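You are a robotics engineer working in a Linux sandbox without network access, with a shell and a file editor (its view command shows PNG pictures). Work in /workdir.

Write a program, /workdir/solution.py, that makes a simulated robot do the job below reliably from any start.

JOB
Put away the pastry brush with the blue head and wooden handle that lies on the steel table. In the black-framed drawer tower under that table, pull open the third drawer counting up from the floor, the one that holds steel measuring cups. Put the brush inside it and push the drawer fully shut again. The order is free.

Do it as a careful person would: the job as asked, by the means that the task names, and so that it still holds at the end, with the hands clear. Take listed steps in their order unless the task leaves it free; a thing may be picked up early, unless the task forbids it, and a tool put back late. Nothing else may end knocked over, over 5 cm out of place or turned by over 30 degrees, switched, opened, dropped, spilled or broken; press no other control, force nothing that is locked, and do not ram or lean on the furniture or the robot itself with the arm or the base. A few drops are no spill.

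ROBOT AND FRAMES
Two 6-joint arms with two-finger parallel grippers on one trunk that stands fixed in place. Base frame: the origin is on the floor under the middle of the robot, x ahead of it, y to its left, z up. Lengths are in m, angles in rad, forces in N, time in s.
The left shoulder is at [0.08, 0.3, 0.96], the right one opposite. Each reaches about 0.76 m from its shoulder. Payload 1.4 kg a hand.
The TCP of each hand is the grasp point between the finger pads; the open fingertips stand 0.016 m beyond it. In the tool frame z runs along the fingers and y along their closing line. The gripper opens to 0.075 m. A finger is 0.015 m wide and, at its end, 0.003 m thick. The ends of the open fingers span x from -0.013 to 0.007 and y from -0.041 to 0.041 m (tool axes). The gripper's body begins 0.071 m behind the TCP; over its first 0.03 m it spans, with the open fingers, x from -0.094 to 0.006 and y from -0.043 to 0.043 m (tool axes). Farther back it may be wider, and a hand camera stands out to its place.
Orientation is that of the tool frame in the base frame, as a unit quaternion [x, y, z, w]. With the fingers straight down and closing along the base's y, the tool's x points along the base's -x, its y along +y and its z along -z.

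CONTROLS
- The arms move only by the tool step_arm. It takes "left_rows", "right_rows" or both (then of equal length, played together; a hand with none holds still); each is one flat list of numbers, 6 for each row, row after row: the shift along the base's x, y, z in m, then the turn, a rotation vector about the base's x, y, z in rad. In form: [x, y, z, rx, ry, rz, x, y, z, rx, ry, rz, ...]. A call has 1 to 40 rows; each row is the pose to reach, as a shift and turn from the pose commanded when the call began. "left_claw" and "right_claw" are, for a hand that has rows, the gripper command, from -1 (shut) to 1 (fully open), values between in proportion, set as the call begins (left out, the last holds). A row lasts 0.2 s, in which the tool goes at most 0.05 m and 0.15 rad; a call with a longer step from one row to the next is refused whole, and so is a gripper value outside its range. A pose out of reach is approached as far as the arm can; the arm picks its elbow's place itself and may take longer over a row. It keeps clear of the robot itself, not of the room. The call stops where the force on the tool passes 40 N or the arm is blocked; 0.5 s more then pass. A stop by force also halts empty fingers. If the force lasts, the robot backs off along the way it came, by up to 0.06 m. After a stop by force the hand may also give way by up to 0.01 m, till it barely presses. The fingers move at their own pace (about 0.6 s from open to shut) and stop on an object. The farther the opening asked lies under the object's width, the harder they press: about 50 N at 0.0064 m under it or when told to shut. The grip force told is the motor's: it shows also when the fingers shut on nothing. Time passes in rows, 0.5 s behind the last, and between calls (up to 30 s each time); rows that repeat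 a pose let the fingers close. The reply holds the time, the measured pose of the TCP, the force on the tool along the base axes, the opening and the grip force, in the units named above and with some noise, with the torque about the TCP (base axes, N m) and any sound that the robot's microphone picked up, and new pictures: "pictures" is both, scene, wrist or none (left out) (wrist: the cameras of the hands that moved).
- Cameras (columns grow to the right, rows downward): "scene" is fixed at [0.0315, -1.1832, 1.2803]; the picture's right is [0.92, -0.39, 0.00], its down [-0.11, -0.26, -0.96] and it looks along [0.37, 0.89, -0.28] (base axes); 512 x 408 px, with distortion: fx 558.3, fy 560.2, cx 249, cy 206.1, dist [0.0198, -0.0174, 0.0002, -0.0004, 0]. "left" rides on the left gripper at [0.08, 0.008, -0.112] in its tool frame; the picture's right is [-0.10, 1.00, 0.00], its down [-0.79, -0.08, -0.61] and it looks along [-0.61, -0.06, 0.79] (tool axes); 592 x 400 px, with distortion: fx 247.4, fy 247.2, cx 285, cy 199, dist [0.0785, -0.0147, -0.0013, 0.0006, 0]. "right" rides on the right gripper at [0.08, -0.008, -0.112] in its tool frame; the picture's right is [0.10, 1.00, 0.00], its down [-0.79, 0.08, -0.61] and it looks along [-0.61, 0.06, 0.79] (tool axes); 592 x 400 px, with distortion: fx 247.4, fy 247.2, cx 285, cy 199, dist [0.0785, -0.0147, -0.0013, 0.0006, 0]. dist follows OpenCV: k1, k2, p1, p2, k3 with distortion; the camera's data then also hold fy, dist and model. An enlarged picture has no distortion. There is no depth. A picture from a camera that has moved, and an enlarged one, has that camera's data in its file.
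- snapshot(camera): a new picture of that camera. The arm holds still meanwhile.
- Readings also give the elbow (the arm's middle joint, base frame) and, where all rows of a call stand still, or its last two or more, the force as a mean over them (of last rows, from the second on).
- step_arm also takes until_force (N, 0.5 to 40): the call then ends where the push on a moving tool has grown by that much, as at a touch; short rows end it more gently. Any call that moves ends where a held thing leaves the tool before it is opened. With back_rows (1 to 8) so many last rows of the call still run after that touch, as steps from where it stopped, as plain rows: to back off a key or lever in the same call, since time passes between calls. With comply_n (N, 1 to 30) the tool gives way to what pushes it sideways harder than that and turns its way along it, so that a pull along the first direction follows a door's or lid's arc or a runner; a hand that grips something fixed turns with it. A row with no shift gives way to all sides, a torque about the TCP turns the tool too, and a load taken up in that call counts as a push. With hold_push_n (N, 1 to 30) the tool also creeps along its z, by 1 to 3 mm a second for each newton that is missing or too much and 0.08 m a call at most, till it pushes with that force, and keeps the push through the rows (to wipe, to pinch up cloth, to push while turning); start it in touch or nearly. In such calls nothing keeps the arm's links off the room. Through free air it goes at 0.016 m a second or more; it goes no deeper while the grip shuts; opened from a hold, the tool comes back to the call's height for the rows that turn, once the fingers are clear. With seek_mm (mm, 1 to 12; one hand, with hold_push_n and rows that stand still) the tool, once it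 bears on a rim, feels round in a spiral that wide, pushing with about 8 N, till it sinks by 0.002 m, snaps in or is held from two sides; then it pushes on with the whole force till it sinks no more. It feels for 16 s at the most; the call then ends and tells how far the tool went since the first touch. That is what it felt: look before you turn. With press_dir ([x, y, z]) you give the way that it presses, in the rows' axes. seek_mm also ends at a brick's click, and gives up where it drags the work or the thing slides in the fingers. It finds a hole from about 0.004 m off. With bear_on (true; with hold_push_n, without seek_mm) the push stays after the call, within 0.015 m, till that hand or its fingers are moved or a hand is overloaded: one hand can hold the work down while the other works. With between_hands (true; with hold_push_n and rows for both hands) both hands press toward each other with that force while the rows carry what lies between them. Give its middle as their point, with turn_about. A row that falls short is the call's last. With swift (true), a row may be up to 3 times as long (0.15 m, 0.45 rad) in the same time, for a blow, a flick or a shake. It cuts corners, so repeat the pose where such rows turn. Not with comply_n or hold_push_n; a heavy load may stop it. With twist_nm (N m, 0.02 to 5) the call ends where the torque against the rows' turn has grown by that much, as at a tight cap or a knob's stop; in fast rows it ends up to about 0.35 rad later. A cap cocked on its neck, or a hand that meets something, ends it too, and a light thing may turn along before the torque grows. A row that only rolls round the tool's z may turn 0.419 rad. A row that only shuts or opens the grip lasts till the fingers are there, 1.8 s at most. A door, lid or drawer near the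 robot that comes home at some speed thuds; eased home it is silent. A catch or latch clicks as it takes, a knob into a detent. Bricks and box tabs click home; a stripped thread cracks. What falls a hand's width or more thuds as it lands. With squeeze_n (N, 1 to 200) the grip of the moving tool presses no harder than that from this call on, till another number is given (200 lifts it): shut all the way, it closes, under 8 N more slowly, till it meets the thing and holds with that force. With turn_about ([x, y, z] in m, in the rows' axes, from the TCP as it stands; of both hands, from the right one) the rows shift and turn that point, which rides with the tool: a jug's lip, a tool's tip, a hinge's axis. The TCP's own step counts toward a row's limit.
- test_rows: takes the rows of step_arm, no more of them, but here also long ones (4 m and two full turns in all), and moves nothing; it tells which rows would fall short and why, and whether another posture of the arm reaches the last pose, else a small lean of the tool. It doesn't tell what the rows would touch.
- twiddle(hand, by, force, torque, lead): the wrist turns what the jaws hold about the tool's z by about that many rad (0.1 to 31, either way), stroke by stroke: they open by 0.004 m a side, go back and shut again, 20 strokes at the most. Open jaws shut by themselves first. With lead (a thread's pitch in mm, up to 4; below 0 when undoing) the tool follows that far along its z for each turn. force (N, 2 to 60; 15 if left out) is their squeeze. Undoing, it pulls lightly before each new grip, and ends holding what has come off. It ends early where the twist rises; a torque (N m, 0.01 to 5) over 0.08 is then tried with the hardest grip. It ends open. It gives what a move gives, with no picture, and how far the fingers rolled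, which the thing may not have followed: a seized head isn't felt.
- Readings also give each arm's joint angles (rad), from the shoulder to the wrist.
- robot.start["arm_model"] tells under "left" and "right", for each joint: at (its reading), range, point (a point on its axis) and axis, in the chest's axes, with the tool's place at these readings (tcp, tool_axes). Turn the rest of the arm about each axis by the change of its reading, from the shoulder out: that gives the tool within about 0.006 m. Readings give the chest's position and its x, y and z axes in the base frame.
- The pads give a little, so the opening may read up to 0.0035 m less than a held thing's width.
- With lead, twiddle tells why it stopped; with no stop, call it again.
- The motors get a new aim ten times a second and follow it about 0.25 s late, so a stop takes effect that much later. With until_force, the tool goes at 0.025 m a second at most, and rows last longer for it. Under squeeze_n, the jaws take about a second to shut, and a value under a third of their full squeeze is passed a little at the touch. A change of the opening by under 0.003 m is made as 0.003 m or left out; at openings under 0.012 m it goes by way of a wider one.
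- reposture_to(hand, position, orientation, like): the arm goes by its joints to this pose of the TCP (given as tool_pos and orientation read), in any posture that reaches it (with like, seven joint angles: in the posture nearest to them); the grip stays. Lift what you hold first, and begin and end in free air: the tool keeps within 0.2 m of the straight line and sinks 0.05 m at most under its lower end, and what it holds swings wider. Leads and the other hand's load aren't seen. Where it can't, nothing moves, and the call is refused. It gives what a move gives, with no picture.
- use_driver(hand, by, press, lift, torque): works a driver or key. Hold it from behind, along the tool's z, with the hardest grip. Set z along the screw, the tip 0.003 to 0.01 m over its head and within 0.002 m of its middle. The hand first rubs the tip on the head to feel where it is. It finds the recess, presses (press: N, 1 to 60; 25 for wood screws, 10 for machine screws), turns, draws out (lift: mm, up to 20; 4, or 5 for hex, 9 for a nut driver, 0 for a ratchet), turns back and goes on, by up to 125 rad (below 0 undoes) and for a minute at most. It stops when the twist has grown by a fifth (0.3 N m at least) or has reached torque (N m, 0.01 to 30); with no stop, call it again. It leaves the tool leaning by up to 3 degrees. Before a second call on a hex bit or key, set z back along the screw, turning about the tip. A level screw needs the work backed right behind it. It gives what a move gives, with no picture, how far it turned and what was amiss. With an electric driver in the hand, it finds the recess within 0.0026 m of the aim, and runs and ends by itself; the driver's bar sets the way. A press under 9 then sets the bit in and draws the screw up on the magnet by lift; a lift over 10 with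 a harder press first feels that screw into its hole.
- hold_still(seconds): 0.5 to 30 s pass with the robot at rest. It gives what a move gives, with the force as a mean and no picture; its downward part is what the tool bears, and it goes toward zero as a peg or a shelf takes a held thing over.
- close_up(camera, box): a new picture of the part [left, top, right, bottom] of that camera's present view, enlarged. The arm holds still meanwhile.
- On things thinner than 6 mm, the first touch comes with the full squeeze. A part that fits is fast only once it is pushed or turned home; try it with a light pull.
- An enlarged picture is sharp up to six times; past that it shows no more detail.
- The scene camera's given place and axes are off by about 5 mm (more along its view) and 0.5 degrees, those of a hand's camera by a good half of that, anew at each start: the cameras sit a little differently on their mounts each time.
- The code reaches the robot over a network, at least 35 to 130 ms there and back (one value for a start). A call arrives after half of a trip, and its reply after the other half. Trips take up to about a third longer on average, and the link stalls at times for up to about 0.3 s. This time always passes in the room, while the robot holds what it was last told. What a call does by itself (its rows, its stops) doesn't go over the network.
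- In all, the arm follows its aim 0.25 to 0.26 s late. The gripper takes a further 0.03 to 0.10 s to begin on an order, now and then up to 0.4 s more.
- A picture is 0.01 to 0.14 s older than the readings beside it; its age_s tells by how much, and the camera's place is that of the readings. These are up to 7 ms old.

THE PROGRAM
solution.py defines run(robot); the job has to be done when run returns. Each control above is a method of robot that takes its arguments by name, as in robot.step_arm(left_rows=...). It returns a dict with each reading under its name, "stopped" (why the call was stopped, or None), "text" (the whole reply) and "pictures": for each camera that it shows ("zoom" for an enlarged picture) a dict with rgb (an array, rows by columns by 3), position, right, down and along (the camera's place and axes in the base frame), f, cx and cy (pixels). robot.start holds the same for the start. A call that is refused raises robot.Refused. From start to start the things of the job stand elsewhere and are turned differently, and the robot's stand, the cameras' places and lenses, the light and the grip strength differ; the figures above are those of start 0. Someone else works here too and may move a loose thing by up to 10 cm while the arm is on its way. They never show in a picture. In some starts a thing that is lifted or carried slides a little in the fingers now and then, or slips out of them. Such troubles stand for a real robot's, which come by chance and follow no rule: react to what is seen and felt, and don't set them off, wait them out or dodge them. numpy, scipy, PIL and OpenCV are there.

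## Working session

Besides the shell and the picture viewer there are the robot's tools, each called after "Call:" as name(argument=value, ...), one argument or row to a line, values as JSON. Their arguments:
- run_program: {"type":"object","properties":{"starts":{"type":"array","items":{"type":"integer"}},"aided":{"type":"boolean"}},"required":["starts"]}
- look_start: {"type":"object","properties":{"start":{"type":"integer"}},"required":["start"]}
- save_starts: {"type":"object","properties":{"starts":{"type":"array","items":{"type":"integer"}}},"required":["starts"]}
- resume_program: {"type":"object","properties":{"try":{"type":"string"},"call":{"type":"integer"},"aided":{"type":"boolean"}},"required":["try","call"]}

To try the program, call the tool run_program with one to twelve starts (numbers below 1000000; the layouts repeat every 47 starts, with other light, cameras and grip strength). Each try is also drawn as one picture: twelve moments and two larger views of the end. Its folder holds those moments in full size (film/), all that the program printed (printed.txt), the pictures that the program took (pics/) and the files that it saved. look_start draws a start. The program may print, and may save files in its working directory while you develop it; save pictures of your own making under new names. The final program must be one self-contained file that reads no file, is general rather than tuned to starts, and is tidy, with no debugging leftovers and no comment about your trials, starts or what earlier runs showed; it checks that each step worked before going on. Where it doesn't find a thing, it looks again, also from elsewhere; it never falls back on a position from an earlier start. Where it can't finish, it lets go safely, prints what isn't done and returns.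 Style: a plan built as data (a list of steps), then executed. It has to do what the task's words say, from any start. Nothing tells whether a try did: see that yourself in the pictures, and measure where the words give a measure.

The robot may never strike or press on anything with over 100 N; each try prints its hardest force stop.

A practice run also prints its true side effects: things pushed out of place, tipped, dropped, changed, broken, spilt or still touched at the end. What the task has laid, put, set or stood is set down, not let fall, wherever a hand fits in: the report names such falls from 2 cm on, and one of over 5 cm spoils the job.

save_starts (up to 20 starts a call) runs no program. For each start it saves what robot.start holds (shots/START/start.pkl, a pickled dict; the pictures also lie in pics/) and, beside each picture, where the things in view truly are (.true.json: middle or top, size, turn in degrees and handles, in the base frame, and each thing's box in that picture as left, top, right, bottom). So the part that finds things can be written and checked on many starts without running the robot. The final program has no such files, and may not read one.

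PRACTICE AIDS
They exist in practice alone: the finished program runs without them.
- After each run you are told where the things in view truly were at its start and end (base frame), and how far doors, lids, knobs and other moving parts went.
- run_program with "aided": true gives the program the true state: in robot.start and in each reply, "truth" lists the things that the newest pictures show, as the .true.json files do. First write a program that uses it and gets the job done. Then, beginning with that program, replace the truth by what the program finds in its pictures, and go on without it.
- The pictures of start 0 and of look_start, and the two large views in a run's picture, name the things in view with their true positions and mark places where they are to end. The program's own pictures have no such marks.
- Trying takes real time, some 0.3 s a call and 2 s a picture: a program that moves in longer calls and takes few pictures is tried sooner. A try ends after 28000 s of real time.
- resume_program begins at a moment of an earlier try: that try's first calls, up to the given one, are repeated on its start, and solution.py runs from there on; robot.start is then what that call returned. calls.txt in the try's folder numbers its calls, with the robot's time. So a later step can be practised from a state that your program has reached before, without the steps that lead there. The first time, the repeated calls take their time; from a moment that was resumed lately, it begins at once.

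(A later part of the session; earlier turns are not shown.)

```bash
cd /workdir; ls; ls runs | tail -20; wc -l src/*; cat tools/build.sh
```

```text
__pycache__
exp1.py
exp10.py
exp11.py
exp2.py
exp3.py
exp4.py
exp5.py
exp6.py
exp7.py
exp8.py
exp9.py
old
pics
runs
shots
solution.py
src
start0
tools
view
032_start198
032_start199
032_start200
032_start204
032_start205
032_start206
032_start210
032_start214
033_start188
033_start189
033_start190
033_start196
033_start198
033_start199
033_start200
033_start204
033_start205
033_start206
033_start210
033_start214
  131 src/a_base.py
  111 src/b_view.py
  142 src/c_tower.py
  141 src/d_brush.py
   40 src/e_cups.py
  147 src/f_arm.py
  334 src/g_motion.py
  205 src/h_drawer.py
  106 src/i_grips.py
  290 src/j_fetch.py
   93 src/k_place.py
   62 src/l_plan.py
 1802 total
#!/bin/bash
# usage: build.sh [experiment file]; "final" leaves the recorder and the debug lines out
cd /workdir
if [ "$1" = final ]; then cat src/*.py | grep -v '#dbg' > solution.py; else cat src/*.py $1 tools/rec.py | sed '/#dbg/s/print(/dprint(/g' > solution.py; fi
python -m py_compile solution.py && wc -l solution.py
```

```bash
cd /workdir; cat src/a_base.py src/b_view.py src/c_tower.py
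```

```text
"""Put the pastry brush into the third drawer of the tower and shut the drawer.

The arms' readings are off by up to a centimetre and several degrees, so every close move
is aimed from a hand picture: a model of the tower, the brush or the open drawer is fitted
to the picture, which tells where the hand truly is relative to that thing.

Places are given in the tower's frame: origin on the floor under the middle of its front,
x into the tower, y to its left, z up.
"""
import re
from collections import Counter, namedtuple
from itertools import combinations, product

import cv2
import numpy as np
from scipy.ndimage import map_coordinates
from scipy.optimize import least_squares
from scipy.spatial.transform import Rotation

EX, EY, EZ = np.eye(3)
SIDE = {"left": 1, "right": -1}

# The furniture's measures (m).
FRONT_HALF, FRAME_HALF, FRAME_PROUD = 0.153, 0.1575, 0.004
FRONT_SPANS = [(0.049, 0.266), (0.2925, 0.488), (0.5145, 0.620), (0.6465, 0.7155), (0.7413, 0.810)]
BAR_HEIGHTS = [0.235, 0.458, 0.590, 0.685, 0.780]
BAR_OUT, BAR_RADIUS, BAR_HALF = 0.024, 0.005, 0.075
THIRD = 2
DRAWER_FLOOR, DRAWER_RIM, DRAWER_WALL = 0.518, 0.615, 0.006
TABLE_TOP, TABLE_UNDER, TABLE_FRONT, TABLE_RIGHT, TABLE_LEFT = 0.90, 0.845, -0.143, -0.325, 0.44


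class Trouble(Exception):
    """A step did not work; the message says what was seen or felt."""


class Slip(Trouble):
    """The brush left this arm's fingers."""

    def __init__(self, arm):
        super().__init__("the brush slipped out of the fingers")
        self.arm = arm


# ---------------------------------------------------------------- geometry

def turn(vector):
    return Rotation.from_rotvec(vector).as_matrix()


def turn_of(matrix):
    return Rotation.from_matrix(matrix).as_rotvec()


def euler(order, *angles):
    """Rotation matrices from intrinsic turns; the angles broadcast against each other."""
    angles = np.stack(np.broadcast_arrays(*angles), -1).astype(float)
    flat = Rotation.from_euler(order, angles.reshape(-1, len(order))).as_matrix()
    return flat.reshape(angles.shape[:-1] + (3, 3))


def unit(v):
    return v / (np.linalg.norm(v, axis=-1, keepdims=True) + 1e-12)


def wrap(angle):
    return (angle + np.pi) % (2 * np.pi) - np.pi


def grid(*axes):
    return [a.ravel() for a in np.meshgrid(*axes, indexing="ij")]


class Pose:
    """A place p and axes R, or a whole array of them."""

    def __init__(self, p, R=np.eye(3)):
        self.p, self.R = np.asarray(p, float), np.asarray(R, float)
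        if self.p.shape[:-1] != self.R.shape[:-2]:
            self.p, self.R = np.broadcast_arrays(self.p[..., None], self.R)
            self.p = self.p[..., 0]

    def __matmul__(self, other):
        return Pose(self.p + (self.R @ other.p[..., None])[..., 0], self.R @ other.R)

    def __getitem__(self, index):
        return Pose(self.p[index], self.R[index])

    def inverse(self):
        R = np.swapaxes(self.R, -1, -2)
        return Pose(-(R @ self.p[..., None])[..., 0], R)

    def place(self, points):
        return points @ np.swapaxes(self.R, -1, -2) + self.p[..., None, :]

    def shifted(self, shift):
        return Pose(self.p + shift, self.R)

    def backed(self, distance):
        return Pose(self.p - distance * self.R[..., 2], self.R)

    def nudged(self, step):
        """Shifted by the first three numbers of step, and turned about its own place by the next three."""
        return Pose(self.p + step[..., :3], turn(step[..., 3:6]) @ self.R)

    def step_to(self, other):
        return np.concatenate([other.p - self.p, turn_of(other.R @ np.swapaxes(self.R, -1, -2))], -1)

    @property
    def yaw(self):
        return np.arctan2(self.R[..., 1, 0], self.R[..., 0, 0])


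ORIGIN = Pose(np.zeros(3))


def flat_pose(x, y, z, yaw):
    return Pose(np.stack(np.broadcast_arrays(x, y, z), -1), euler("Z", yaw))


def solve(misfit, x, spread, soft, rounds=3):
    """Robust least squares; spread is how far each unknown is expected to lie from zero."""
    x, spread = np.array(x, float), np.asarray(spread, float)
    for _ in range(rounds):
        r = misfit(x)
        J = np.stack([(misfit(x + 1e-5 * e) - r) / 1e-5 for e in np.eye(len(x))], 1)
        weight = 1 / (soft ** 2 + r ** 2)
        normal = J.T @ (J * weight[:, None]) + np.diag(spread ** -2.0)
        x -= np.linalg.solve(normal, J.T @ (weight * r) + x / spread ** 2)
    return x


# ---------------------------------------------------------------- pictures

FINGER = np.array([  # tool x, distance from the pad, tool z
    [0.007, 0, 0.016], [0.007, 0.003, 0.016], [-0.008, 0, 0.016], [-0.008, 0.003, 0.016],
    [0.004, 0, -0.058], [0.004, 0.026, -0.056], [-0.062, 0, -0.040], [-0.094, 0, -0.058],
    [-0.094, 0.026, -0.058], [0.004, 0.026, -0.071], [-0.094, 0.026, -0.071]])
RAIL = np.stack(grid([-0.094, 0.006], [-0.043, 0.043], [-0.066, -0.095]), 1)


def finger(side, opening):
    return (FINGER + [0, opening / 2, 0]) * [1, side, 1]


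class View:
    """A picture, its lens, and where its camera sits on the hand."""

    def __init__(self, picture, tool, opening):
        self.rgb = np.asarray(picture["rgb"])
        self.focal = np.array([picture["f"], picture.get("fy", picture["f"])])
        self.centre = np.array([picture["cx"], picture["cy"]])
        self.dist = np.array(picture.get("dist", np.zeros(5)), float)
        axes = np.c_[picture["right"], picture["down"], picture["along"]]
        camera = Pose(picture["position"], Rotation.from_matrix(axes).as_matrix())
        self.tool, self.opening, self.mount = tool, opening, tool.inverse() @ camera
        smooth = cv2.GaussianBlur(self.rgb.astype(np.float32), (0, 0), 0.7)
        self.grey, self.warmth = smooth.mean(2), smooth[..., 0] - smooth[..., 2]
        self.tint = cv2.GaussianBlur(self.warmth / (self.grey + 20), (0, 0), 1.0)
        self.tint -= np.median(self.tint)
        self.free = self._beside_gripper()

    def _beside_gripper(self):
        covered = np.zeros(self.grey.shape, np.uint8)
        fingers = [finger(s, self.opening) for s in (1, -1)]
        for part in fingers + [np.vstack([RAIL] + [f[-2:] for f in fingers])]:
            hull = cv2.convexHull(self.project(part, ORIGIN).astype(np.int32))
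            cv2.fillConvexPoly(covered, hull, 1)
        return cv2.dilate(covered, cv2.getStructuringElement(cv2.MORPH_ELLIPSE, (15, 15))) == 0

    def project(self, points, tool):
        camera = tool @ self.mount
        q = (points - camera.p) @ camera.R
        depth = np.maximum(q[..., 2], 1e-3)
        x, y = q[..., 0] / depth, q[..., 1] / depth
        r2 = np.minimum(x * x + y * y, 3.0)
        k1, k2, p1, p2, k3 = self.dist
        gain = 1 + r2 * (k1 + r2 * (k2 + r2 * k3))
        bent = np.stack([x * gain + 2 * p1 * x * y + p2 * (r2 + 2 * x * x),
                         y * gain + p1 * (r2 + 2 * y * y) + 2 * p2 * x * y], -1)
        return bent * self.focal + self.centre

    def on_level(self, pixels, tool, height):
        """Where the rays through these pixels meet a level plane (nan if they never do)."""
        camera = tool @ self.mount
        lens = np.array([[self.focal[0], 0, self.centre[0]], [0, self.focal[1], self.centre[1]], [0, 0, 1]])
        plain = cv2.undistortPoints(np.asarray(pixels, float).reshape(-1, 1, 2), lens, self.dist)[:, 0]
        rays = np.c_[plain, np.ones(len(plain))] @ camera.R.T
        length = (height - camera.p[2]) / rays[:, 2]
        return camera.p + rays * np.where(length > 0, length, np.nan)[:, None]

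    def shows(self, pixels):
        """Which pixels lie in the picture and beside the gripper."""
        rows, columns = self.free.shape
        u, v = pixels[..., 0], pixels[..., 1]
        inside = (u > 2) & (u < columns - 3) & (v > 2) & (v < rows - 3)
        return inside & self.free[np.clip(v, 0, rows - 1).astype(int), np.clip(u, 0, columns - 1).astype(int)]

    @staticmethod
    def sample(image, pixels):
        return map_coordinates(image, [pixels[..., 1], pixels[..., 0]], order=1, mode="nearest")

    def edges(self, image, outline, tool, reach):
        """Look across each outline point for the steepest fall of image, going outward.

        An outline is (points, directions along it, directions outward). Gives the pixels
        found, the outward normals in the picture and the height of each fall.
        """
        points, along, outward = outline
        at = self.project(points, tool)
        tangent = unit(self.project(points + 1e-4 * along, tool) - at)
        normal = np.c_[-tangent[:, 1], tangent[:, 0]]
        normal *= np.sign(np.sum(normal * (self.project(points + 1e-4 * outward, tool) - at), 1))[:, None]
        steps = np.arange(-reach - 1, reach + 1.01, 0.25)
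        values = self.sample(image, at[:, None] + steps[:, None] * normal[:, None])
        fall = values[:, :-8] - values[:, 8:]
        best = np.argmax(fall * (1 - 0.3 * (steps[4:-4] / reach) ** 2), 1)
        height = fall[np.arange(len(at)), best] * (best > 0) * (best < fall.shape[1] - 1)
        return at + steps[best + 4][:, None] * normal, normal, height


def track(view, image, model, x, spread, reaches, least):
    """Fit unknowns x so that an outline lies on the picture's edges.

    model(x) gives (tool pose, outline, which points should show). Gives the fitted x and,
    for each point, whether it should show and whether it lies on an edge.
    """
    for reach in reaches:
        tool, outline, open_to_view = model(x)
        found, normal, height = view.edges(image, outline, tool, reach)
        expected = open_to_view & view.shows(view.project(outline[0], tool))
        used = expected & (height > least) & view.shows(found)

        def misfit(y):
            moved_tool, moved, _ = model(y)
            return np.sum((view.project(moved[0][used], moved_tool) - found[used]) * normal[used], 1)

        x = solve(misfit, x, spread, max(0.8, reach / 3), 2)
    fits = used.copy()
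    fits[used] = np.abs(misfit(x)) < 1.5
    return x, expected, fits


# ---------------------------------------------------------------- the tower

# The tool's true pose, how far the third drawer stands out, and the number and share of edge points that fit.
TowerFit = namedtuple("TowerFit", "tool slide count share")


def front_edges(eye):
    """Rows (drawer, whether it slides with it, point, along, outward) for the white fronts and their bars.

    Above a front and on its near side the white reaches to the black frame.
    """
    rows = []
    for k, (low, high) in enumerate(FRONT_SPANS):
        for y in np.linspace(-0.135, 0.135, 19):
            rows += [(k, 1, 0, y, low, *EY, *-EZ), (k, 0, 0, y, high, *EY, *EZ)]
        for side in (1, -1):
            near = side * eye[1] > FRONT_HALF
            x, y = (-FRAME_PROUD, side * FRAME_HALF) if near else (0, side * FRONT_HALF)
            rows += [(k, not near, x, y, z, *EZ, *side * EY) for z in np.arange(low + 0.015, high - 0.012, 0.012)]
            bar = np.array([-BAR_OUT, 0, BAR_HEIGHTS[k]])
            across = side * unit(np.cross(EY, bar - eye))
            rows += [(k, 1, *(bar + BAR_RADIUS * across + y * EY), *EY, *-across)
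                     for y in np.linspace(-0.055, 0.055, 9)]
    return np.array(rows, float)


def drawer_edges(eye, slide):
    """The same rows for the silhouette of the third drawer where it stands out; all but its rim is rounded."""
    low, high = np.array([-0.002, -FRONT_HALF, FRONT_SPANS[THIRD][0]]), np.array([slide, FRONT_HALF, DRAWER_RIM])
    faces = [(-EX, low), (EY, high), (-EY, low), (EZ, high), (-EZ, low)]
    eye, rows = eye + slide * EX, []
    for (a, on_a), (b, on_b) in combinations(faces, 2):
        along = np.abs(np.cross(a, b))
        if along.any() and ((eye - on_a) @ a > 0) != ((eye - on_b) @ b > 0):
            corner = np.abs(a) * on_a + np.abs(b) * on_b
            normal = unit(np.cross(along, corner - eye))
            normal *= np.sign(normal @ (a + b))
            corner += (0 if (a + b)[2] > 0 else 0.005) * (normal - a - b)
            rows += [(THIRD, 1, *(corner + s * along), *along, *normal)
                     for s in np.arange(low @ along + 0.02, high @ along - 0.02, 0.012)]
    return np.array(rows, float).reshape(-1, 11)


def cup_edges(eye, slide, cups):
    """The same rows for the silhouettes of the cups' bowls in the open drawer."""
    rows = []
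    for (x, y, radius), angle in product(cups, np.radians(range(0, 360, 18))):
        if radius == CUP_RADIUS:
            out = np.array([np.cos(angle), np.sin(angle), 0])
            radius, z = (CUP_FOOT, DRAWER_FLOOR) if out @ (eye - [x, y, 0]) > radius else (radius, CUP_TOP)
            point = [x, y, z] + radius * out
            if not any(hidden_by(wall, point, eye) for wall in drawer_walls(slide)):
                rows.append((THIRD, 1, *(point + slide * EX), *np.cross(EZ, out), *-out))
    return np.array(rows, float).reshape(-1, 11)


def hidden_by(box, points, eye):
    """Which points a box (low corner, high corner) hides from the eye."""
    shares = np.array([(corner - eye) / (points - eye + 1e-9) for corner in box])
    return np.maximum(shares.min(0).max(-1), 0) < np.minimum(shares.max(0).min(-1), 0.99)


def behind_table(points, eye):
    return hidden_by(table_boxes()[0], points, eye)


def fit_tower(view, guess, slide, spread, reaches, cups=()):
    """Refine a guess of the tool's pose and the drawer's slide; spread is for those seven numbers."""
    eye = (guess @ view.mount).p
    rows = front_edges(eye)
    if slide > 0.05:
        rows = rows[(rows[:, 0] != THIRD) & ~hidden_by(drawer_block(slide)[0], rows[:, 2:5], eye)]
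        rows = np.vstack([rows, drawer_edges(eye, slide), cup_edges(eye, slide, cups)])
    points, along, outward = rows[:, 2:5], rows[:, 5:8], rows[:, 8:]
    pulled = np.outer((rows[:, 0] == THIRD) * rows[:, 1], -EX)
    shown = ~behind_table(points + slide * pulled, eye)
    is_bar = points[:, 0] < -0.01
    least = np.where(is_bar, 0.05, 0.12) * np.percentile(view.grey, 97)

    def model(x):
        return guess.nudged(x), (points + (slide + x[6]) * pulled, along, outward), shown

    x, expected, fits = track(view, view.grey, model, np.zeros(7), spread, reaches, least)
    count = fits[~is_bar].sum()
    return TowerFit(guess.nudged(x), slide + x[6], count, count / max(expected[~is_bar].sum(), 1))


def rough_poses(view, guess, chance):
    """Of many tool poses scattered widely round a guess, those that best lay the fronts on white and the frame on black."""
    eye = (guess @ view.mount).p
    rows = front_edges(eye)
    rows = rows[(rows[:, 2] > -0.01) & ~behind_table(rows[:, 2:5], eye)][::2]
    tools = guess.nudged(chance.normal(size=(2500, 6)) * np.repeat([0.018, 0.09], 3))
    inside, outside = (view.project(tools.inverse().place(rows[:, 2:5] + away * rows[:, 8:]), ORIGIN)
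                       for away in (-0.012, 0.012))
    contrast = (view.sample(view.grey, inside) - view.sample(view.grey, outside)) / np.percentile(view.grey, 97)
    scores = np.sum(np.clip(contrast, -0.4, 0.4) * view.shows(inside) * view.shows(outside), 1)
    return [tools[k] for k in np.argsort(-scores)[:4]]


def bright_quadrangles(view):
    """The corners of bright four-sided patches that lie wholly in view."""
    found = []
    for share in (0.45, 0.6, 0.75):
        bright = (view.grey > share * np.percentile(view.grey, 99)).astype(np.uint8)
        for contour in cv2.findContours(bright, cv2.RETR_EXTERNAL, cv2.CHAIN_APPROX_SIMPLE)[0]:
            hull = cv2.convexHull(contour)
            corners = cv2.approxPolyDP(hull, 0.025 * cv2.arcLength(hull, True), True)[:, 0].astype(float)
            if (len(corners) == 4 and cv2.contourArea(contour) > max(300, 0.75 * cv2.contourArea(hull))
                    and view.shows(corners).all()
                    and all(np.linalg.norm(corners.mean(0) - c.mean(0)) > 4 for c in found)):
                found.append(corners)
    return found


def search_tower(view):
    """Try each bright patch as each drawer front; gives a list of the best fit, if there is one."""
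    fits = []
    for corners in bright_quadrangles(view):
        for low, high in FRONT_SPANS:
            front = np.array([[0, FRONT_HALF, low], [0, -FRONT_HALF, low],
                              [0, -FRONT_HALF, high], [0, FRONT_HALF, high]])
            for pixels in (np.roll(c, k, 0) for c in (corners, corners[::-1]) for k in range(4)):
                rough = view.on_level(pixels, view.tool, front[:, 2])
                across = (rough[0] + rough[3] - rough[1] - rough[2]) / 2
                if not (across[1] > 0.05 and 0.2 < np.linalg.norm(across) < 0.45
                        and np.linalg.norm((rough[0] + rough[1] - rough[2] - rough[3])[:2]) < 0.2):
                    continue
                middle = rough.mean(0)
                start = flat_pose(*middle[:2], 0, np.arctan2(-across[0], across[1])).inverse() @ view.tool
                x = solve(lambda x: (view.project(front, start.nudged(x)) - pixels).ravel(),
                          np.zeros(6), [0.2, 0.2, 0.01, 0.05, 0.05, 0.5], 2.0, 6)
                if np.abs(view.project(front, start.nudged(x)) - pixels).max() > 6:
                    continue
                fit = fit_tower(view, start.nudged(x), 0, [0.05, 0.05, 0.01, 0.05, 0.05, 0.1, 1e-4],
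                                (8, 6, 4, 3, 2))
                tilt, rise = np.linalg.norm(fit.tool.R[2] - view.tool.R[2]), fit.tool.p[2] - view.tool.p[2]
                if fit.count > 70 and fit.share > 0.55 and tilt < 0.2 and abs(rise) < 0.04:
                    fits.append(fit)
    return sorted(fits, key=lambda fit: fit.count)[-1:]
```

```bash
cd /workdir; cat src/d_brush.py src/e_cups.py src/f_arm.py
```

```text
# ---------------------------------------------------------------- the brush
# Its own frame lies under its middle, x toward the head.

BRUSH_END, FERRULE, HEAD_HALF, BRUSH_HEIGHT = 0.103, 0.044, 0.018, 0.011
HANDLE_PROFILE = ([-0.095, -0.04, -0.01, 0.015, FERRULE], [0.0087, 0.0083, 0.0087, 0.010, 0.0125])
HANDLE_CORNERS = np.array([[-0.101, 0, 0.002], [-0.101, 0, 0.009], [FERRULE, 0, 0.01]])   # seen from the side


def brush_half_width(x):
    return np.where(x > FERRULE, HEAD_HALF, np.interp(x, *HANDLE_PROFILE))


def brush_balls():
    x = np.linspace(-0.095, 0.088, 13)
    return np.c_[x, 0 * x, 0 * x + BRUSH_HEIGHT / 2, brush_half_width(x + 0.01)]


def brush_outline(eye):
    """The brush's silhouette from the eye; outward is where the picture turns from warm to blue."""
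    rows = []   # x, y, direction out of the brush, half height, edge radius, 1 for wood and -1 for blue
    for side in (1, -1):
        rows += [(x, side * brush_half_width(x), 0, side, 0.0045, 0.003, 1) for x in np.linspace(-0.092, 0.036, 17)]
        rows += [(x, side * 0.0172, 0, side, 0.005, 0.0015, -1) for x in np.linspace(0.05, 0.096, 8)]
    rows += [(-0.0943 - 0.0087 * np.cos(a), 0.0087 * np.sin(a), -np.cos(a), np.sin(a), 0.0045, 0.003, 1)
             for a in np.linspace(-1.1, 1.1, 9)]
    x, y, out_x, out_y, half, radius, colour = np.array(rows, float).T
    middle, out = np.c_[x, y, 0 * x + BRUSH_HEIGHT / 2], np.c_[out_x, out_y, 0 * x]
    along = np.cross(EZ, out)
    normal = unit(np.cross(along, middle - eye))
    normal *= np.sign(np.sum(normal * out, 1))[:, None]
    points = middle + np.outer((half - radius) * np.sign(normal[:, 2]), EZ) + radius[:, None] * (normal - out)
    on_top = np.array([(FERRULE, y, 0.0103, 1) for y in np.linspace(-0.008, 0.008, 9)]
                      + [(BRUSH_END, y, 0.0098, -1) for y in np.linspace(-0.012, 0.012, 4)])
    return (np.vstack([points, on_top[:, :3]]), np.vstack([along, np.tile(EY, (len(on_top), 1))]),
            np.vstack([normal * colour[:, None], np.outer(on_top[:, 3], EX)]))


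def brush_match(view, tool, poses):
    """For each pose, how much warmer the handle and how much bluer the head look than what is around them.

    A part that is out of view counts as faintly seen.
    """
    def tint(x, y):
        pixels = view.project(poses.place(np.c_[x, y, 0 * x + 0.008]), tool)
        shown = view.shows(pixels)
        total = np.sum(np.clip(view.sample(view.tint, pixels), -0.5, 0.5) * shown, -1)
        return total / np.maximum(shown.sum(-1), len(x) / 3), shown.mean(-1)

    score = 1
    for stations, half, end, colour in ((np.linspace(-0.096, 0.035, 12), 0.003, -0.112, 1),
                                        (np.linspace(0.052, 0.094, 6), 0.009, 0.115, -1)):
        inside, seen = tint(*grid(stations, [-half, half]))
        around, _ = tint(*np.hstack([grid(stations, [-0.025 - half, 0.025 + half]), grid([end], [-half, 0, half])]))
        score = score * np.maximum(colour * (inside - around * (seen > 0)) + 0.1 * np.maximum(1 - 3 * seen, 0), 0)
    return np.sqrt(score)


def fit_brush(view, tool, guess, spread):
    """The lying brush's pose refined on the picture's colour edges, the number of points that fit and their share."""
    def refined(pose):
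        outline = brush_outline((pose.inverse() @ tool @ view.mount).p)
        x, expected, fits = track(view, view.warmth, lambda x: (pose.nudged(x).inverse() @ tool, outline, True),
                                  np.zeros(6), spread, (14, 10, 7, 5, 3, 2), 7)
        return pose.nudged(x), fits.sum(), fits.sum() / max(expected.sum(), 1)

    return max((refined(guess @ Pose(along * EX)) for along in (0, -0.02, 0.02)), key=lambda f: f[1] * f[2] ** 4)


def search_brush(view, tool, level, area, last=None):
    """The pose of the brush lying at this level within an area (low and high corner), or None.

    Each blue patch is tried as its head, and so are the poses near its last one.
    """
    blue = cv2.morphologyEx(((view.tint < -0.17) & view.free).astype(np.uint8), cv2.MORPH_OPEN, np.ones((3, 3)))
    _, _, sizes, middles = cv2.connectedComponentsWithStats(blue)
    patches = view.on_level(np.nan_to_num(middles), tool, level + 0.008)[:, :2]
    heads = [patches[k] for k in np.argsort(-sizes[:, cv2.CC_STAT_AREA])
             if k and np.all((patches[k] > area[0] - 0.1) & (patches[k] < area[1] + 0.1))]
    dx, dy, yaw = grid(np.linspace(-0.018, 0.018, 7), np.linspace(-0.018, 0.018, 7), np.radians(np.arange(0, 360, 4)))
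    groups = [flat_pose(x + dx, y + dy, level, yaw) @ Pose(-0.073 * EX) for x, y in heads[:6]]
    if last is not None:
        near = np.linspace(-0.03, 0.03, 13)
        groups.append(flat_pose(*last.p[:2], level, last.yaw) @ flat_pose(*grid(near, near, [0], 8 * near)))
    guesses = []
    for poses in groups:
        scores = brush_match(view, tool, poses) * np.all((poses.p[:, :2] > area[0]) & (poses.p[:, :2] < area[1]), 1)
        guesses.append((scores.max(), poses[np.argmax(scores)]))
    for score, guess in sorted(guesses, key=lambda guess: -guess[0]):
        if score > 0.15:
            pose, count, share = fit_brush(view, tool, guess, [0.02, 0.02, 0.005, 0.012, 0.012, 0.2])
            if share > 0.55 and count * share > 13:
                return pose
    return None


def colour_votes(sight, points, colour, slide):
    """From 1 where points in the drawer look like wood (colour 1) or blue (-1), to -1 where not; 0 where hidden."""
    view, tool = sight
    pixels, eye = view.project(points, tool), (tool @ view.mount).p
    hidden = np.any([hidden_by(wall, points, eye) for wall in drawer_walls(slide)[:3]], 0)
    return np.clip(10 * colour * view.sample(view.tint, pixels) - 2, -1, 1) * (view.shows(pixels) & ~hidden)


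def locate_brush(sights, slide, chance):
    """The pose of the brush, however it slopes in the open drawer, from several sights (view, tool); or None."""
    x, across = grid(np.linspace(-0.099, 0.099, 26), [-0.75, 0, 0.75])
    half = brush_half_width(x)
    spots = np.c_[x, across * half, 0 * x + BRUSH_HEIGHT / 2]

    def pose(rows):
        """Rows are the place of the head's middle, the yaw and the dip."""
        return Pose(rows[..., :3], euler("ZY", rows[..., 3], rows[..., 4])) @ Pose([-0.07, 0, -BRUSH_HEIGHT / 2])

    def cover(rows):
        """How much of the right colour each silhouette takes in."""
        poses = pose(rows)
        points = poses.place(spots)
        total = -3000 * np.maximum(DRAWER_FLOOR - points[..., 2].min(1), 0)
        for view, tool in sights:
            rays = points - (tool @ view.mount).p
            facing = np.abs(unit(rays) @ poses.R)
            area = (2 * half * facing[..., 2] + 0.006 * facing[..., 1]) / np.sum(rays ** 2, -1)
            total += np.sum(area * colour_votes((view, tool), points, np.sign(FERRULE - x), slide), 1)
        return total

    places = np.mgrid[-slide - 0.08:0.02:0.007, -0.2:0.2:0.007, DRAWER_FLOOR:0.7:0.007].reshape(3, -1).T
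    votes = [sum(colour_votes(sight, places, colour, slide) for sight in sights) for colour in (1, -1)]
    handles, heads = (places[chance.choice(np.argsort(-vote)[:200], 3000)] for vote in votes)
    way = unit(heads - handles)
    rows = np.c_[heads, np.arctan2(way[:, 1], way[:, 0]), -np.arcsin(way[:, 2])]
    for spread in np.geomspace(1, 0.04, 24):
        kept = rows[np.argsort(-cover(rows))[:24]]
        one, other = chance.choice(kept, (2, 480))
        changes = spread * chance.normal(size=(480, 5)) * [0.01, 0.01, 0.01, 0.1, 0.1] + 0.7 * (one - other)
        rows = np.vstack([kept, np.repeat(kept, 20, 0) + changes])
    covers = cover(rows)
    best = pose(rows[np.argmax(covers)])
    matches = sorted(brush_match(view, tool, best) for view, tool in sights)
    print('  locate', len(sights), round(covers.max(), 1), np.round(matches, 2), best.p + [slide, 0, 0], Rotation.from_matrix(best.R).as_euler('ZYX', True))  #dbg
    return best if covers.max() > 3 and matches[-2] > 0.15 else None

# ---------------------------------------------------------------- the measuring cups

CUP_RADIUS, CUP_FOOT, CUP_TOP = 0.038, 0.034, 0.571
CUP_HANDLE, CUP_HANDLE_HALF = np.linspace(0.05, 0.116, 6), 0.008


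def find_cups(view, tool, slide):
    """The cups that stand dark on the open drawer's floor, and their handles, as circles (x, y, radius)."""
    def brightness(places, height):
        pixels = view.project(np.stack([places.real, places.imag, 0 * places.real + height], -1), tool)
        return np.where(view.shows(pixels), view.sample(view.grey, pixels), np.nan)

    def darkness(radius):
        ring = middles[:, None] + radius * np.exp(1j * np.linspace(0, 2 * np.pi, 16, endpoint=False))
        shade = 1 - np.maximum(brightness(ring, DRAWER_FLOOR), brightness(ring, CUP_TOP)) / white
        return np.clip(shade / 0.25 - 0.2, 0, 1)

    x, y = grid(np.arange(0.044, slide, 0.002) - slide, np.arange(-0.108, 0.109, 0.002))
    middles = x + 1j * y
    white = np.percentile(np.nan_to_num(brightness(middles, DRAWER_FLOOR)), 80) + 1
    scores = np.nansum(darkness(CUP_RADIUS - 0.006) - darkness(CUP_RADIUS + 0.004), 1) / 16
    scores[np.nansum(darkness(CUP_RADIUS / 2), 1) < 10] = 0
    ways = np.exp(1j * np.radians(np.arange(0, 360, 3)))[:, None]
    cups = []
    while scores.max() > 0.55:
        cup = np.mean(middles[(scores > scores.max() - 0.03) & (np.abs(middles - middles[np.argmax(scores)]) < 0.01)])
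        scores[np.abs(middles - cup) < 1.9 * CUP_RADIUS] = 0
        left, on, right = (brightness(cup + ways * (CUP_HANDLE + 2j * k * CUP_HANDLE_HALF), CUP_TOP) for k in (1, 0, -1))
        handle = cup + ways[np.argmax(np.nansum(np.fmin(left, right) - on, 1))] * CUP_HANDLE
        cups.append([(cup.real, cup.imag, CUP_RADIUS)] + [(p.real, p.imag, CUP_HANDLE_HALF) for p in handle])
    return cups


def cup_distance(balls, circles):
    """The least gap between any ball and the cups."""
    beside = np.linalg.norm(balls[..., None, :2] - circles[:, :2], axis=-1) - circles[:, 2]
    beside, above = beside.min(-1), balls[..., 2] - CUP_TOP
    distance = np.hypot(np.maximum(beside, 0), np.maximum(above, 0)) + np.minimum(np.maximum(beside, above), 0)
    return (distance - balls[..., 3]).min(-1)

# ---------------------------------------------------------------- the arms and what they could hit

UPPER_ARM, FOREARM, FOREARM_RISE, WRIST_LINK = 0.264, 0.245, 0.06, 0.0739
SHOULDER_OUT = 0.02                            # from the upright first joint to the shoulder
WRIST_TO_TCP = np.array([0.044, 0, 0.1663])    # tool axes
NEARLY_STRAIGHT = 0.37                         # the elbow's angle beyond which the arm is hard to steer
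MOVING_JOINTS = [0, 1, 3, 4, 5, 6]
LINK_BALLS = ([[0, 0, z, 0.04] for z in (0.14, 0.18, 0.22, 0.264)],
              [[-0.03, 0, 0.02, 0.045]] + [[-0.06, 0, z, 0.038] for z in np.linspace(0.04, 0.245, 7)],
              [[0, 0, 0.04, 0.036], [-0.058, 0, 0.07, 0.042]])
WRIST_BALL = 12
TRUNK = np.array([[[-0.3, -0.47, 0.795], [0.16, 0.47, 0.87]],     # the robot's bench and its mast
                  [[-0.3, -0.07, 0.0], [0.08, 0.07, 2.0]]])


class Chain:
    """One arm's kinematics in the base frame.

    Joint angles q run along the last axis: swing, shoulder, elbow, wrist pitch, wrist
    yaw and roll, counted as for the right arm.
    """

    def __init__(self, start, hand):
        model = start["arm_model"][hand]
        self.signs = np.array([-SIDE[hand], 1, 1, 1, -SIDE[hand], -SIDE[hand]])
        self.base = np.r_[model["point"][0][:2], model["point"][1][2]] + start["chest position"]
        self.low, self.high = np.sort(self.counted(np.array(model["range"]).T), 0) + [[0.012], [-0.012]]
        self.low[2] = NEARLY_STRAIGHT

    def counted(self, readings):
        return (np.asarray(readings)[..., MOVING_JOINTS] - [0, 0, 0, 0, np.pi / 2, 0]) * self.signs

    def frames(self, q):
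        """The poses of the upper arm, the forearm, the wrist link and the tool."""
        swing, shoulder, elbow, pitch, yaw, roll = np.moveaxis(q, -1, 0)
        upper = Pose(self.base, euler("Z", swing)) @ Pose(SHOULDER_OUT * EX, euler("Y", shoulder))
        fore = upper @ Pose(UPPER_ARM * EZ, euler("Y", elbow))
        link = fore @ Pose([-FOREARM_RISE, 0, FOREARM], euler("Y", pitch))
        return upper, fore, link, link @ Pose(WRIST_LINK * EZ, euler("XZ", yaw, roll)) @ Pose(WRIST_TO_TCP)

    def tool(self, q):
        return self.frames(q)[-1]

    def joints(self, tool):
        """The joint angles for tool poses; the elbow comes out straight where they are out of reach."""
        x, z = tool.R[..., 0], tool.R[..., 2]
        wrist = tool.p - tool.R @ WRIST_TO_TCP - self.base
        swing = np.arctan2(wrist[..., 1], wrist[..., 0])
        out = np.stack([np.cos(swing), np.sin(swing), 0 * swing], -1)
        lean = np.arctan2(np.sum(z * out, -1), z[..., 2]) % (2 * np.pi)
        r = np.hypot(wrist[..., 0], wrist[..., 1]) - SHOULDER_OUT - WRIST_LINK * np.sin(lean)
        h = wrist[..., 2] - WRIST_LINK * np.cos(lean)
        a, b = UPPER_ARM, np.hypot(FOREARM, FOREARM_RISE)
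        bend = np.arccos(np.clip((r * r + h * h - a * a - b * b) / (2 * a * b), -1, 1))
        shoulder = np.arctan2(r, h) - np.arctan2(b * np.sin(bend), a + b * np.cos(bend))
        elbow = bend + np.arctan2(FOREARM_RISE, FOREARM)
        belly = np.cos(lean)[..., None] * out - np.sin(lean)[..., None] * EZ
        return np.stack([swing, shoulder, elbow, lean - shoulder - elbow,
                         np.arcsin(np.clip(np.sum(z * np.cross(out, EZ), -1), -1, 1)),
                         np.arctan2(np.sum(x * np.cross(z, belly), -1), np.sum(x * belly, -1))], -1)

    def slack(self, q):
        """How far the joints are from their limits, and the arm from being stretched."""
        bend = np.maximum(q[..., 2] - np.arctan2(FOREARM_RISE, FOREARM), 0)
        return np.minimum(np.minimum(q - self.low, self.high - q).min(-1), 0.16 * bend ** 2 - 0.003)

    def balls(self, q, at_tool):
        """Balls (x, y, z, radius) that cover the arm up to the wrist, and then these ones that ride on the tool."""
        parts = zip(self.frames(q), (*LINK_BALLS, at_tool))
        return np.concatenate([carried(frame, np.array(balls)) for frame, balls in parts], -2)


def carried(pose, balls):
    centres = pose.place(balls[..., :3])
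    return np.concatenate([centres, np.broadcast_to(balls[..., 3:], centres.shape[:-1] + (1,))], -1)


def finger_balls(opening):
    """Points along the edges of both fingers, as balls without radius, in tool axes."""
    edges = [(1, 5), (3, 6), (3, 8), (0, 4), (2, 6), (6, 8), (5, 8), (9, 10)]
    points = np.vstack([np.linspace(f[a], f[b], 8) for f in (finger(1, opening), finger(-1, opening))
                        for a, b in edges])
    return np.c_[points, np.zeros(len(points))]


def palm_balls():
    """Balls that cover the gripper's rail, motor and camera, in tool axes."""
    rail = [[x, y, -0.079, 0.008] for x in np.linspace(-0.086, -0.002, 5) for y in (-0.035, 0, 0.035)]
    motor = [[-0.044, 0, z, 0.031] for z in (-0.105, -0.135, -0.165)] + [[-0.08, 0, -0.098, 0.018]]
    camera = [[0.088, 0, -0.119, 0.021]] + [[x, 0, -0.125, 0.009] for x in (0, 0.02, 0.04, 0.06)]
    return np.array(rail + motor + camera)


def box_distance(balls, boxes):
    """The least gap, up to 0.06 m, between any ball and any box (low corner, high corner); below 0 they overlap."""
    gaps = np.full(balls.shape[:-2], 0.06)
    *centres, radii = np.moveaxis(balls, -1, 0).copy()
    for low, high in boxes:
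        beyond = np.array([np.maximum(a - c, c - b) for a, b, c in zip(low, high, centres)])
        farthest = beyond.max(0)
        if np.any(farthest - radii < gaps[..., None]):
            distance = np.sqrt(np.sum(np.maximum(beyond, 0) ** 2, 0)) + np.minimum(farthest, 0)
            gaps = np.minimum(gaps, (distance - radii).min(-1))
    return gaps


def table_boxes():
    return np.array([[[TABLE_FRONT, TABLE_RIGHT, TABLE_UNDER], [1.5, TABLE_LEFT, TABLE_TOP]]])


def room_boxes():
    """The neighbouring table, the tables' legs, and the tray with the mug."""
    return np.array([[[-0.11, -1.5, TABLE_UNDER], [1.5, -0.335, 0.925]],
                     [[-0.125, -1.5, 0], [1.5, -0.265, TABLE_UNDER]],
                     [[-0.125, 0.38, 0], [-0.06, 0.43, TABLE_UNDER]],
                     [[TABLE_FRONT, 0.115, TABLE_TOP], [1.5, 0.48, 0.93]],
                     [[0, 0.135, TABLE_TOP], [1.5, 0.48, 1.0]]])


def bar_box(k, slide=0.0):
    z, x = BAR_HEIGHTS[k], -slide
    return [[x - BAR_OUT - BAR_RADIUS, -BAR_HALF, z - BAR_RADIUS], [x, BAR_HALF, z + BAR_RADIUS]]


def tower_boxes():
    """The tower and its bars, without the third drawer; what lies above that drawer comes first."""
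    return np.array([[[-FRAME_PROUD, -0.178, FRONT_SPANS[THIRD][1]], [0.4, 0.178, TABLE_UNDER]], bar_box(3), bar_box(4),
                     [[-FRAME_PROUD, -0.178, 0], [0.4, 0.178, DRAWER_FLOOR]], bar_box(0), bar_box(1),
                     [[-FRAME_PROUD, -0.178, 0], [0.4, -FRONT_HALF, TABLE_UNDER]],
                     [[-FRAME_PROUD, FRONT_HALF, 0], [0.4, 0.178, TABLE_UNDER]]])


def fixed_boxes():
    return np.vstack([table_boxes(), room_boxes(), tower_boxes()])


def drawer_block(slide):
    return np.array([[[-slide, -FRONT_HALF, FRONT_SPANS[THIRD][0]], [0.4, FRONT_HALF, DRAWER_RIM]]])


def drawer_walls(slide):
    inner = FRONT_HALF - DRAWER_WALL
    return np.array([[[-slide, -FRONT_HALF, 0.51], [DRAWER_WALL - slide, FRONT_HALF, DRAWER_RIM]],
                     [[-slide, -FRONT_HALF, 0.51], [0.4, -inner, DRAWER_RIM]],
                     [[-slide, inner, 0.51], [0.4, FRONT_HALF, DRAWER_RIM]], bar_box(THIRD, slide)])
```

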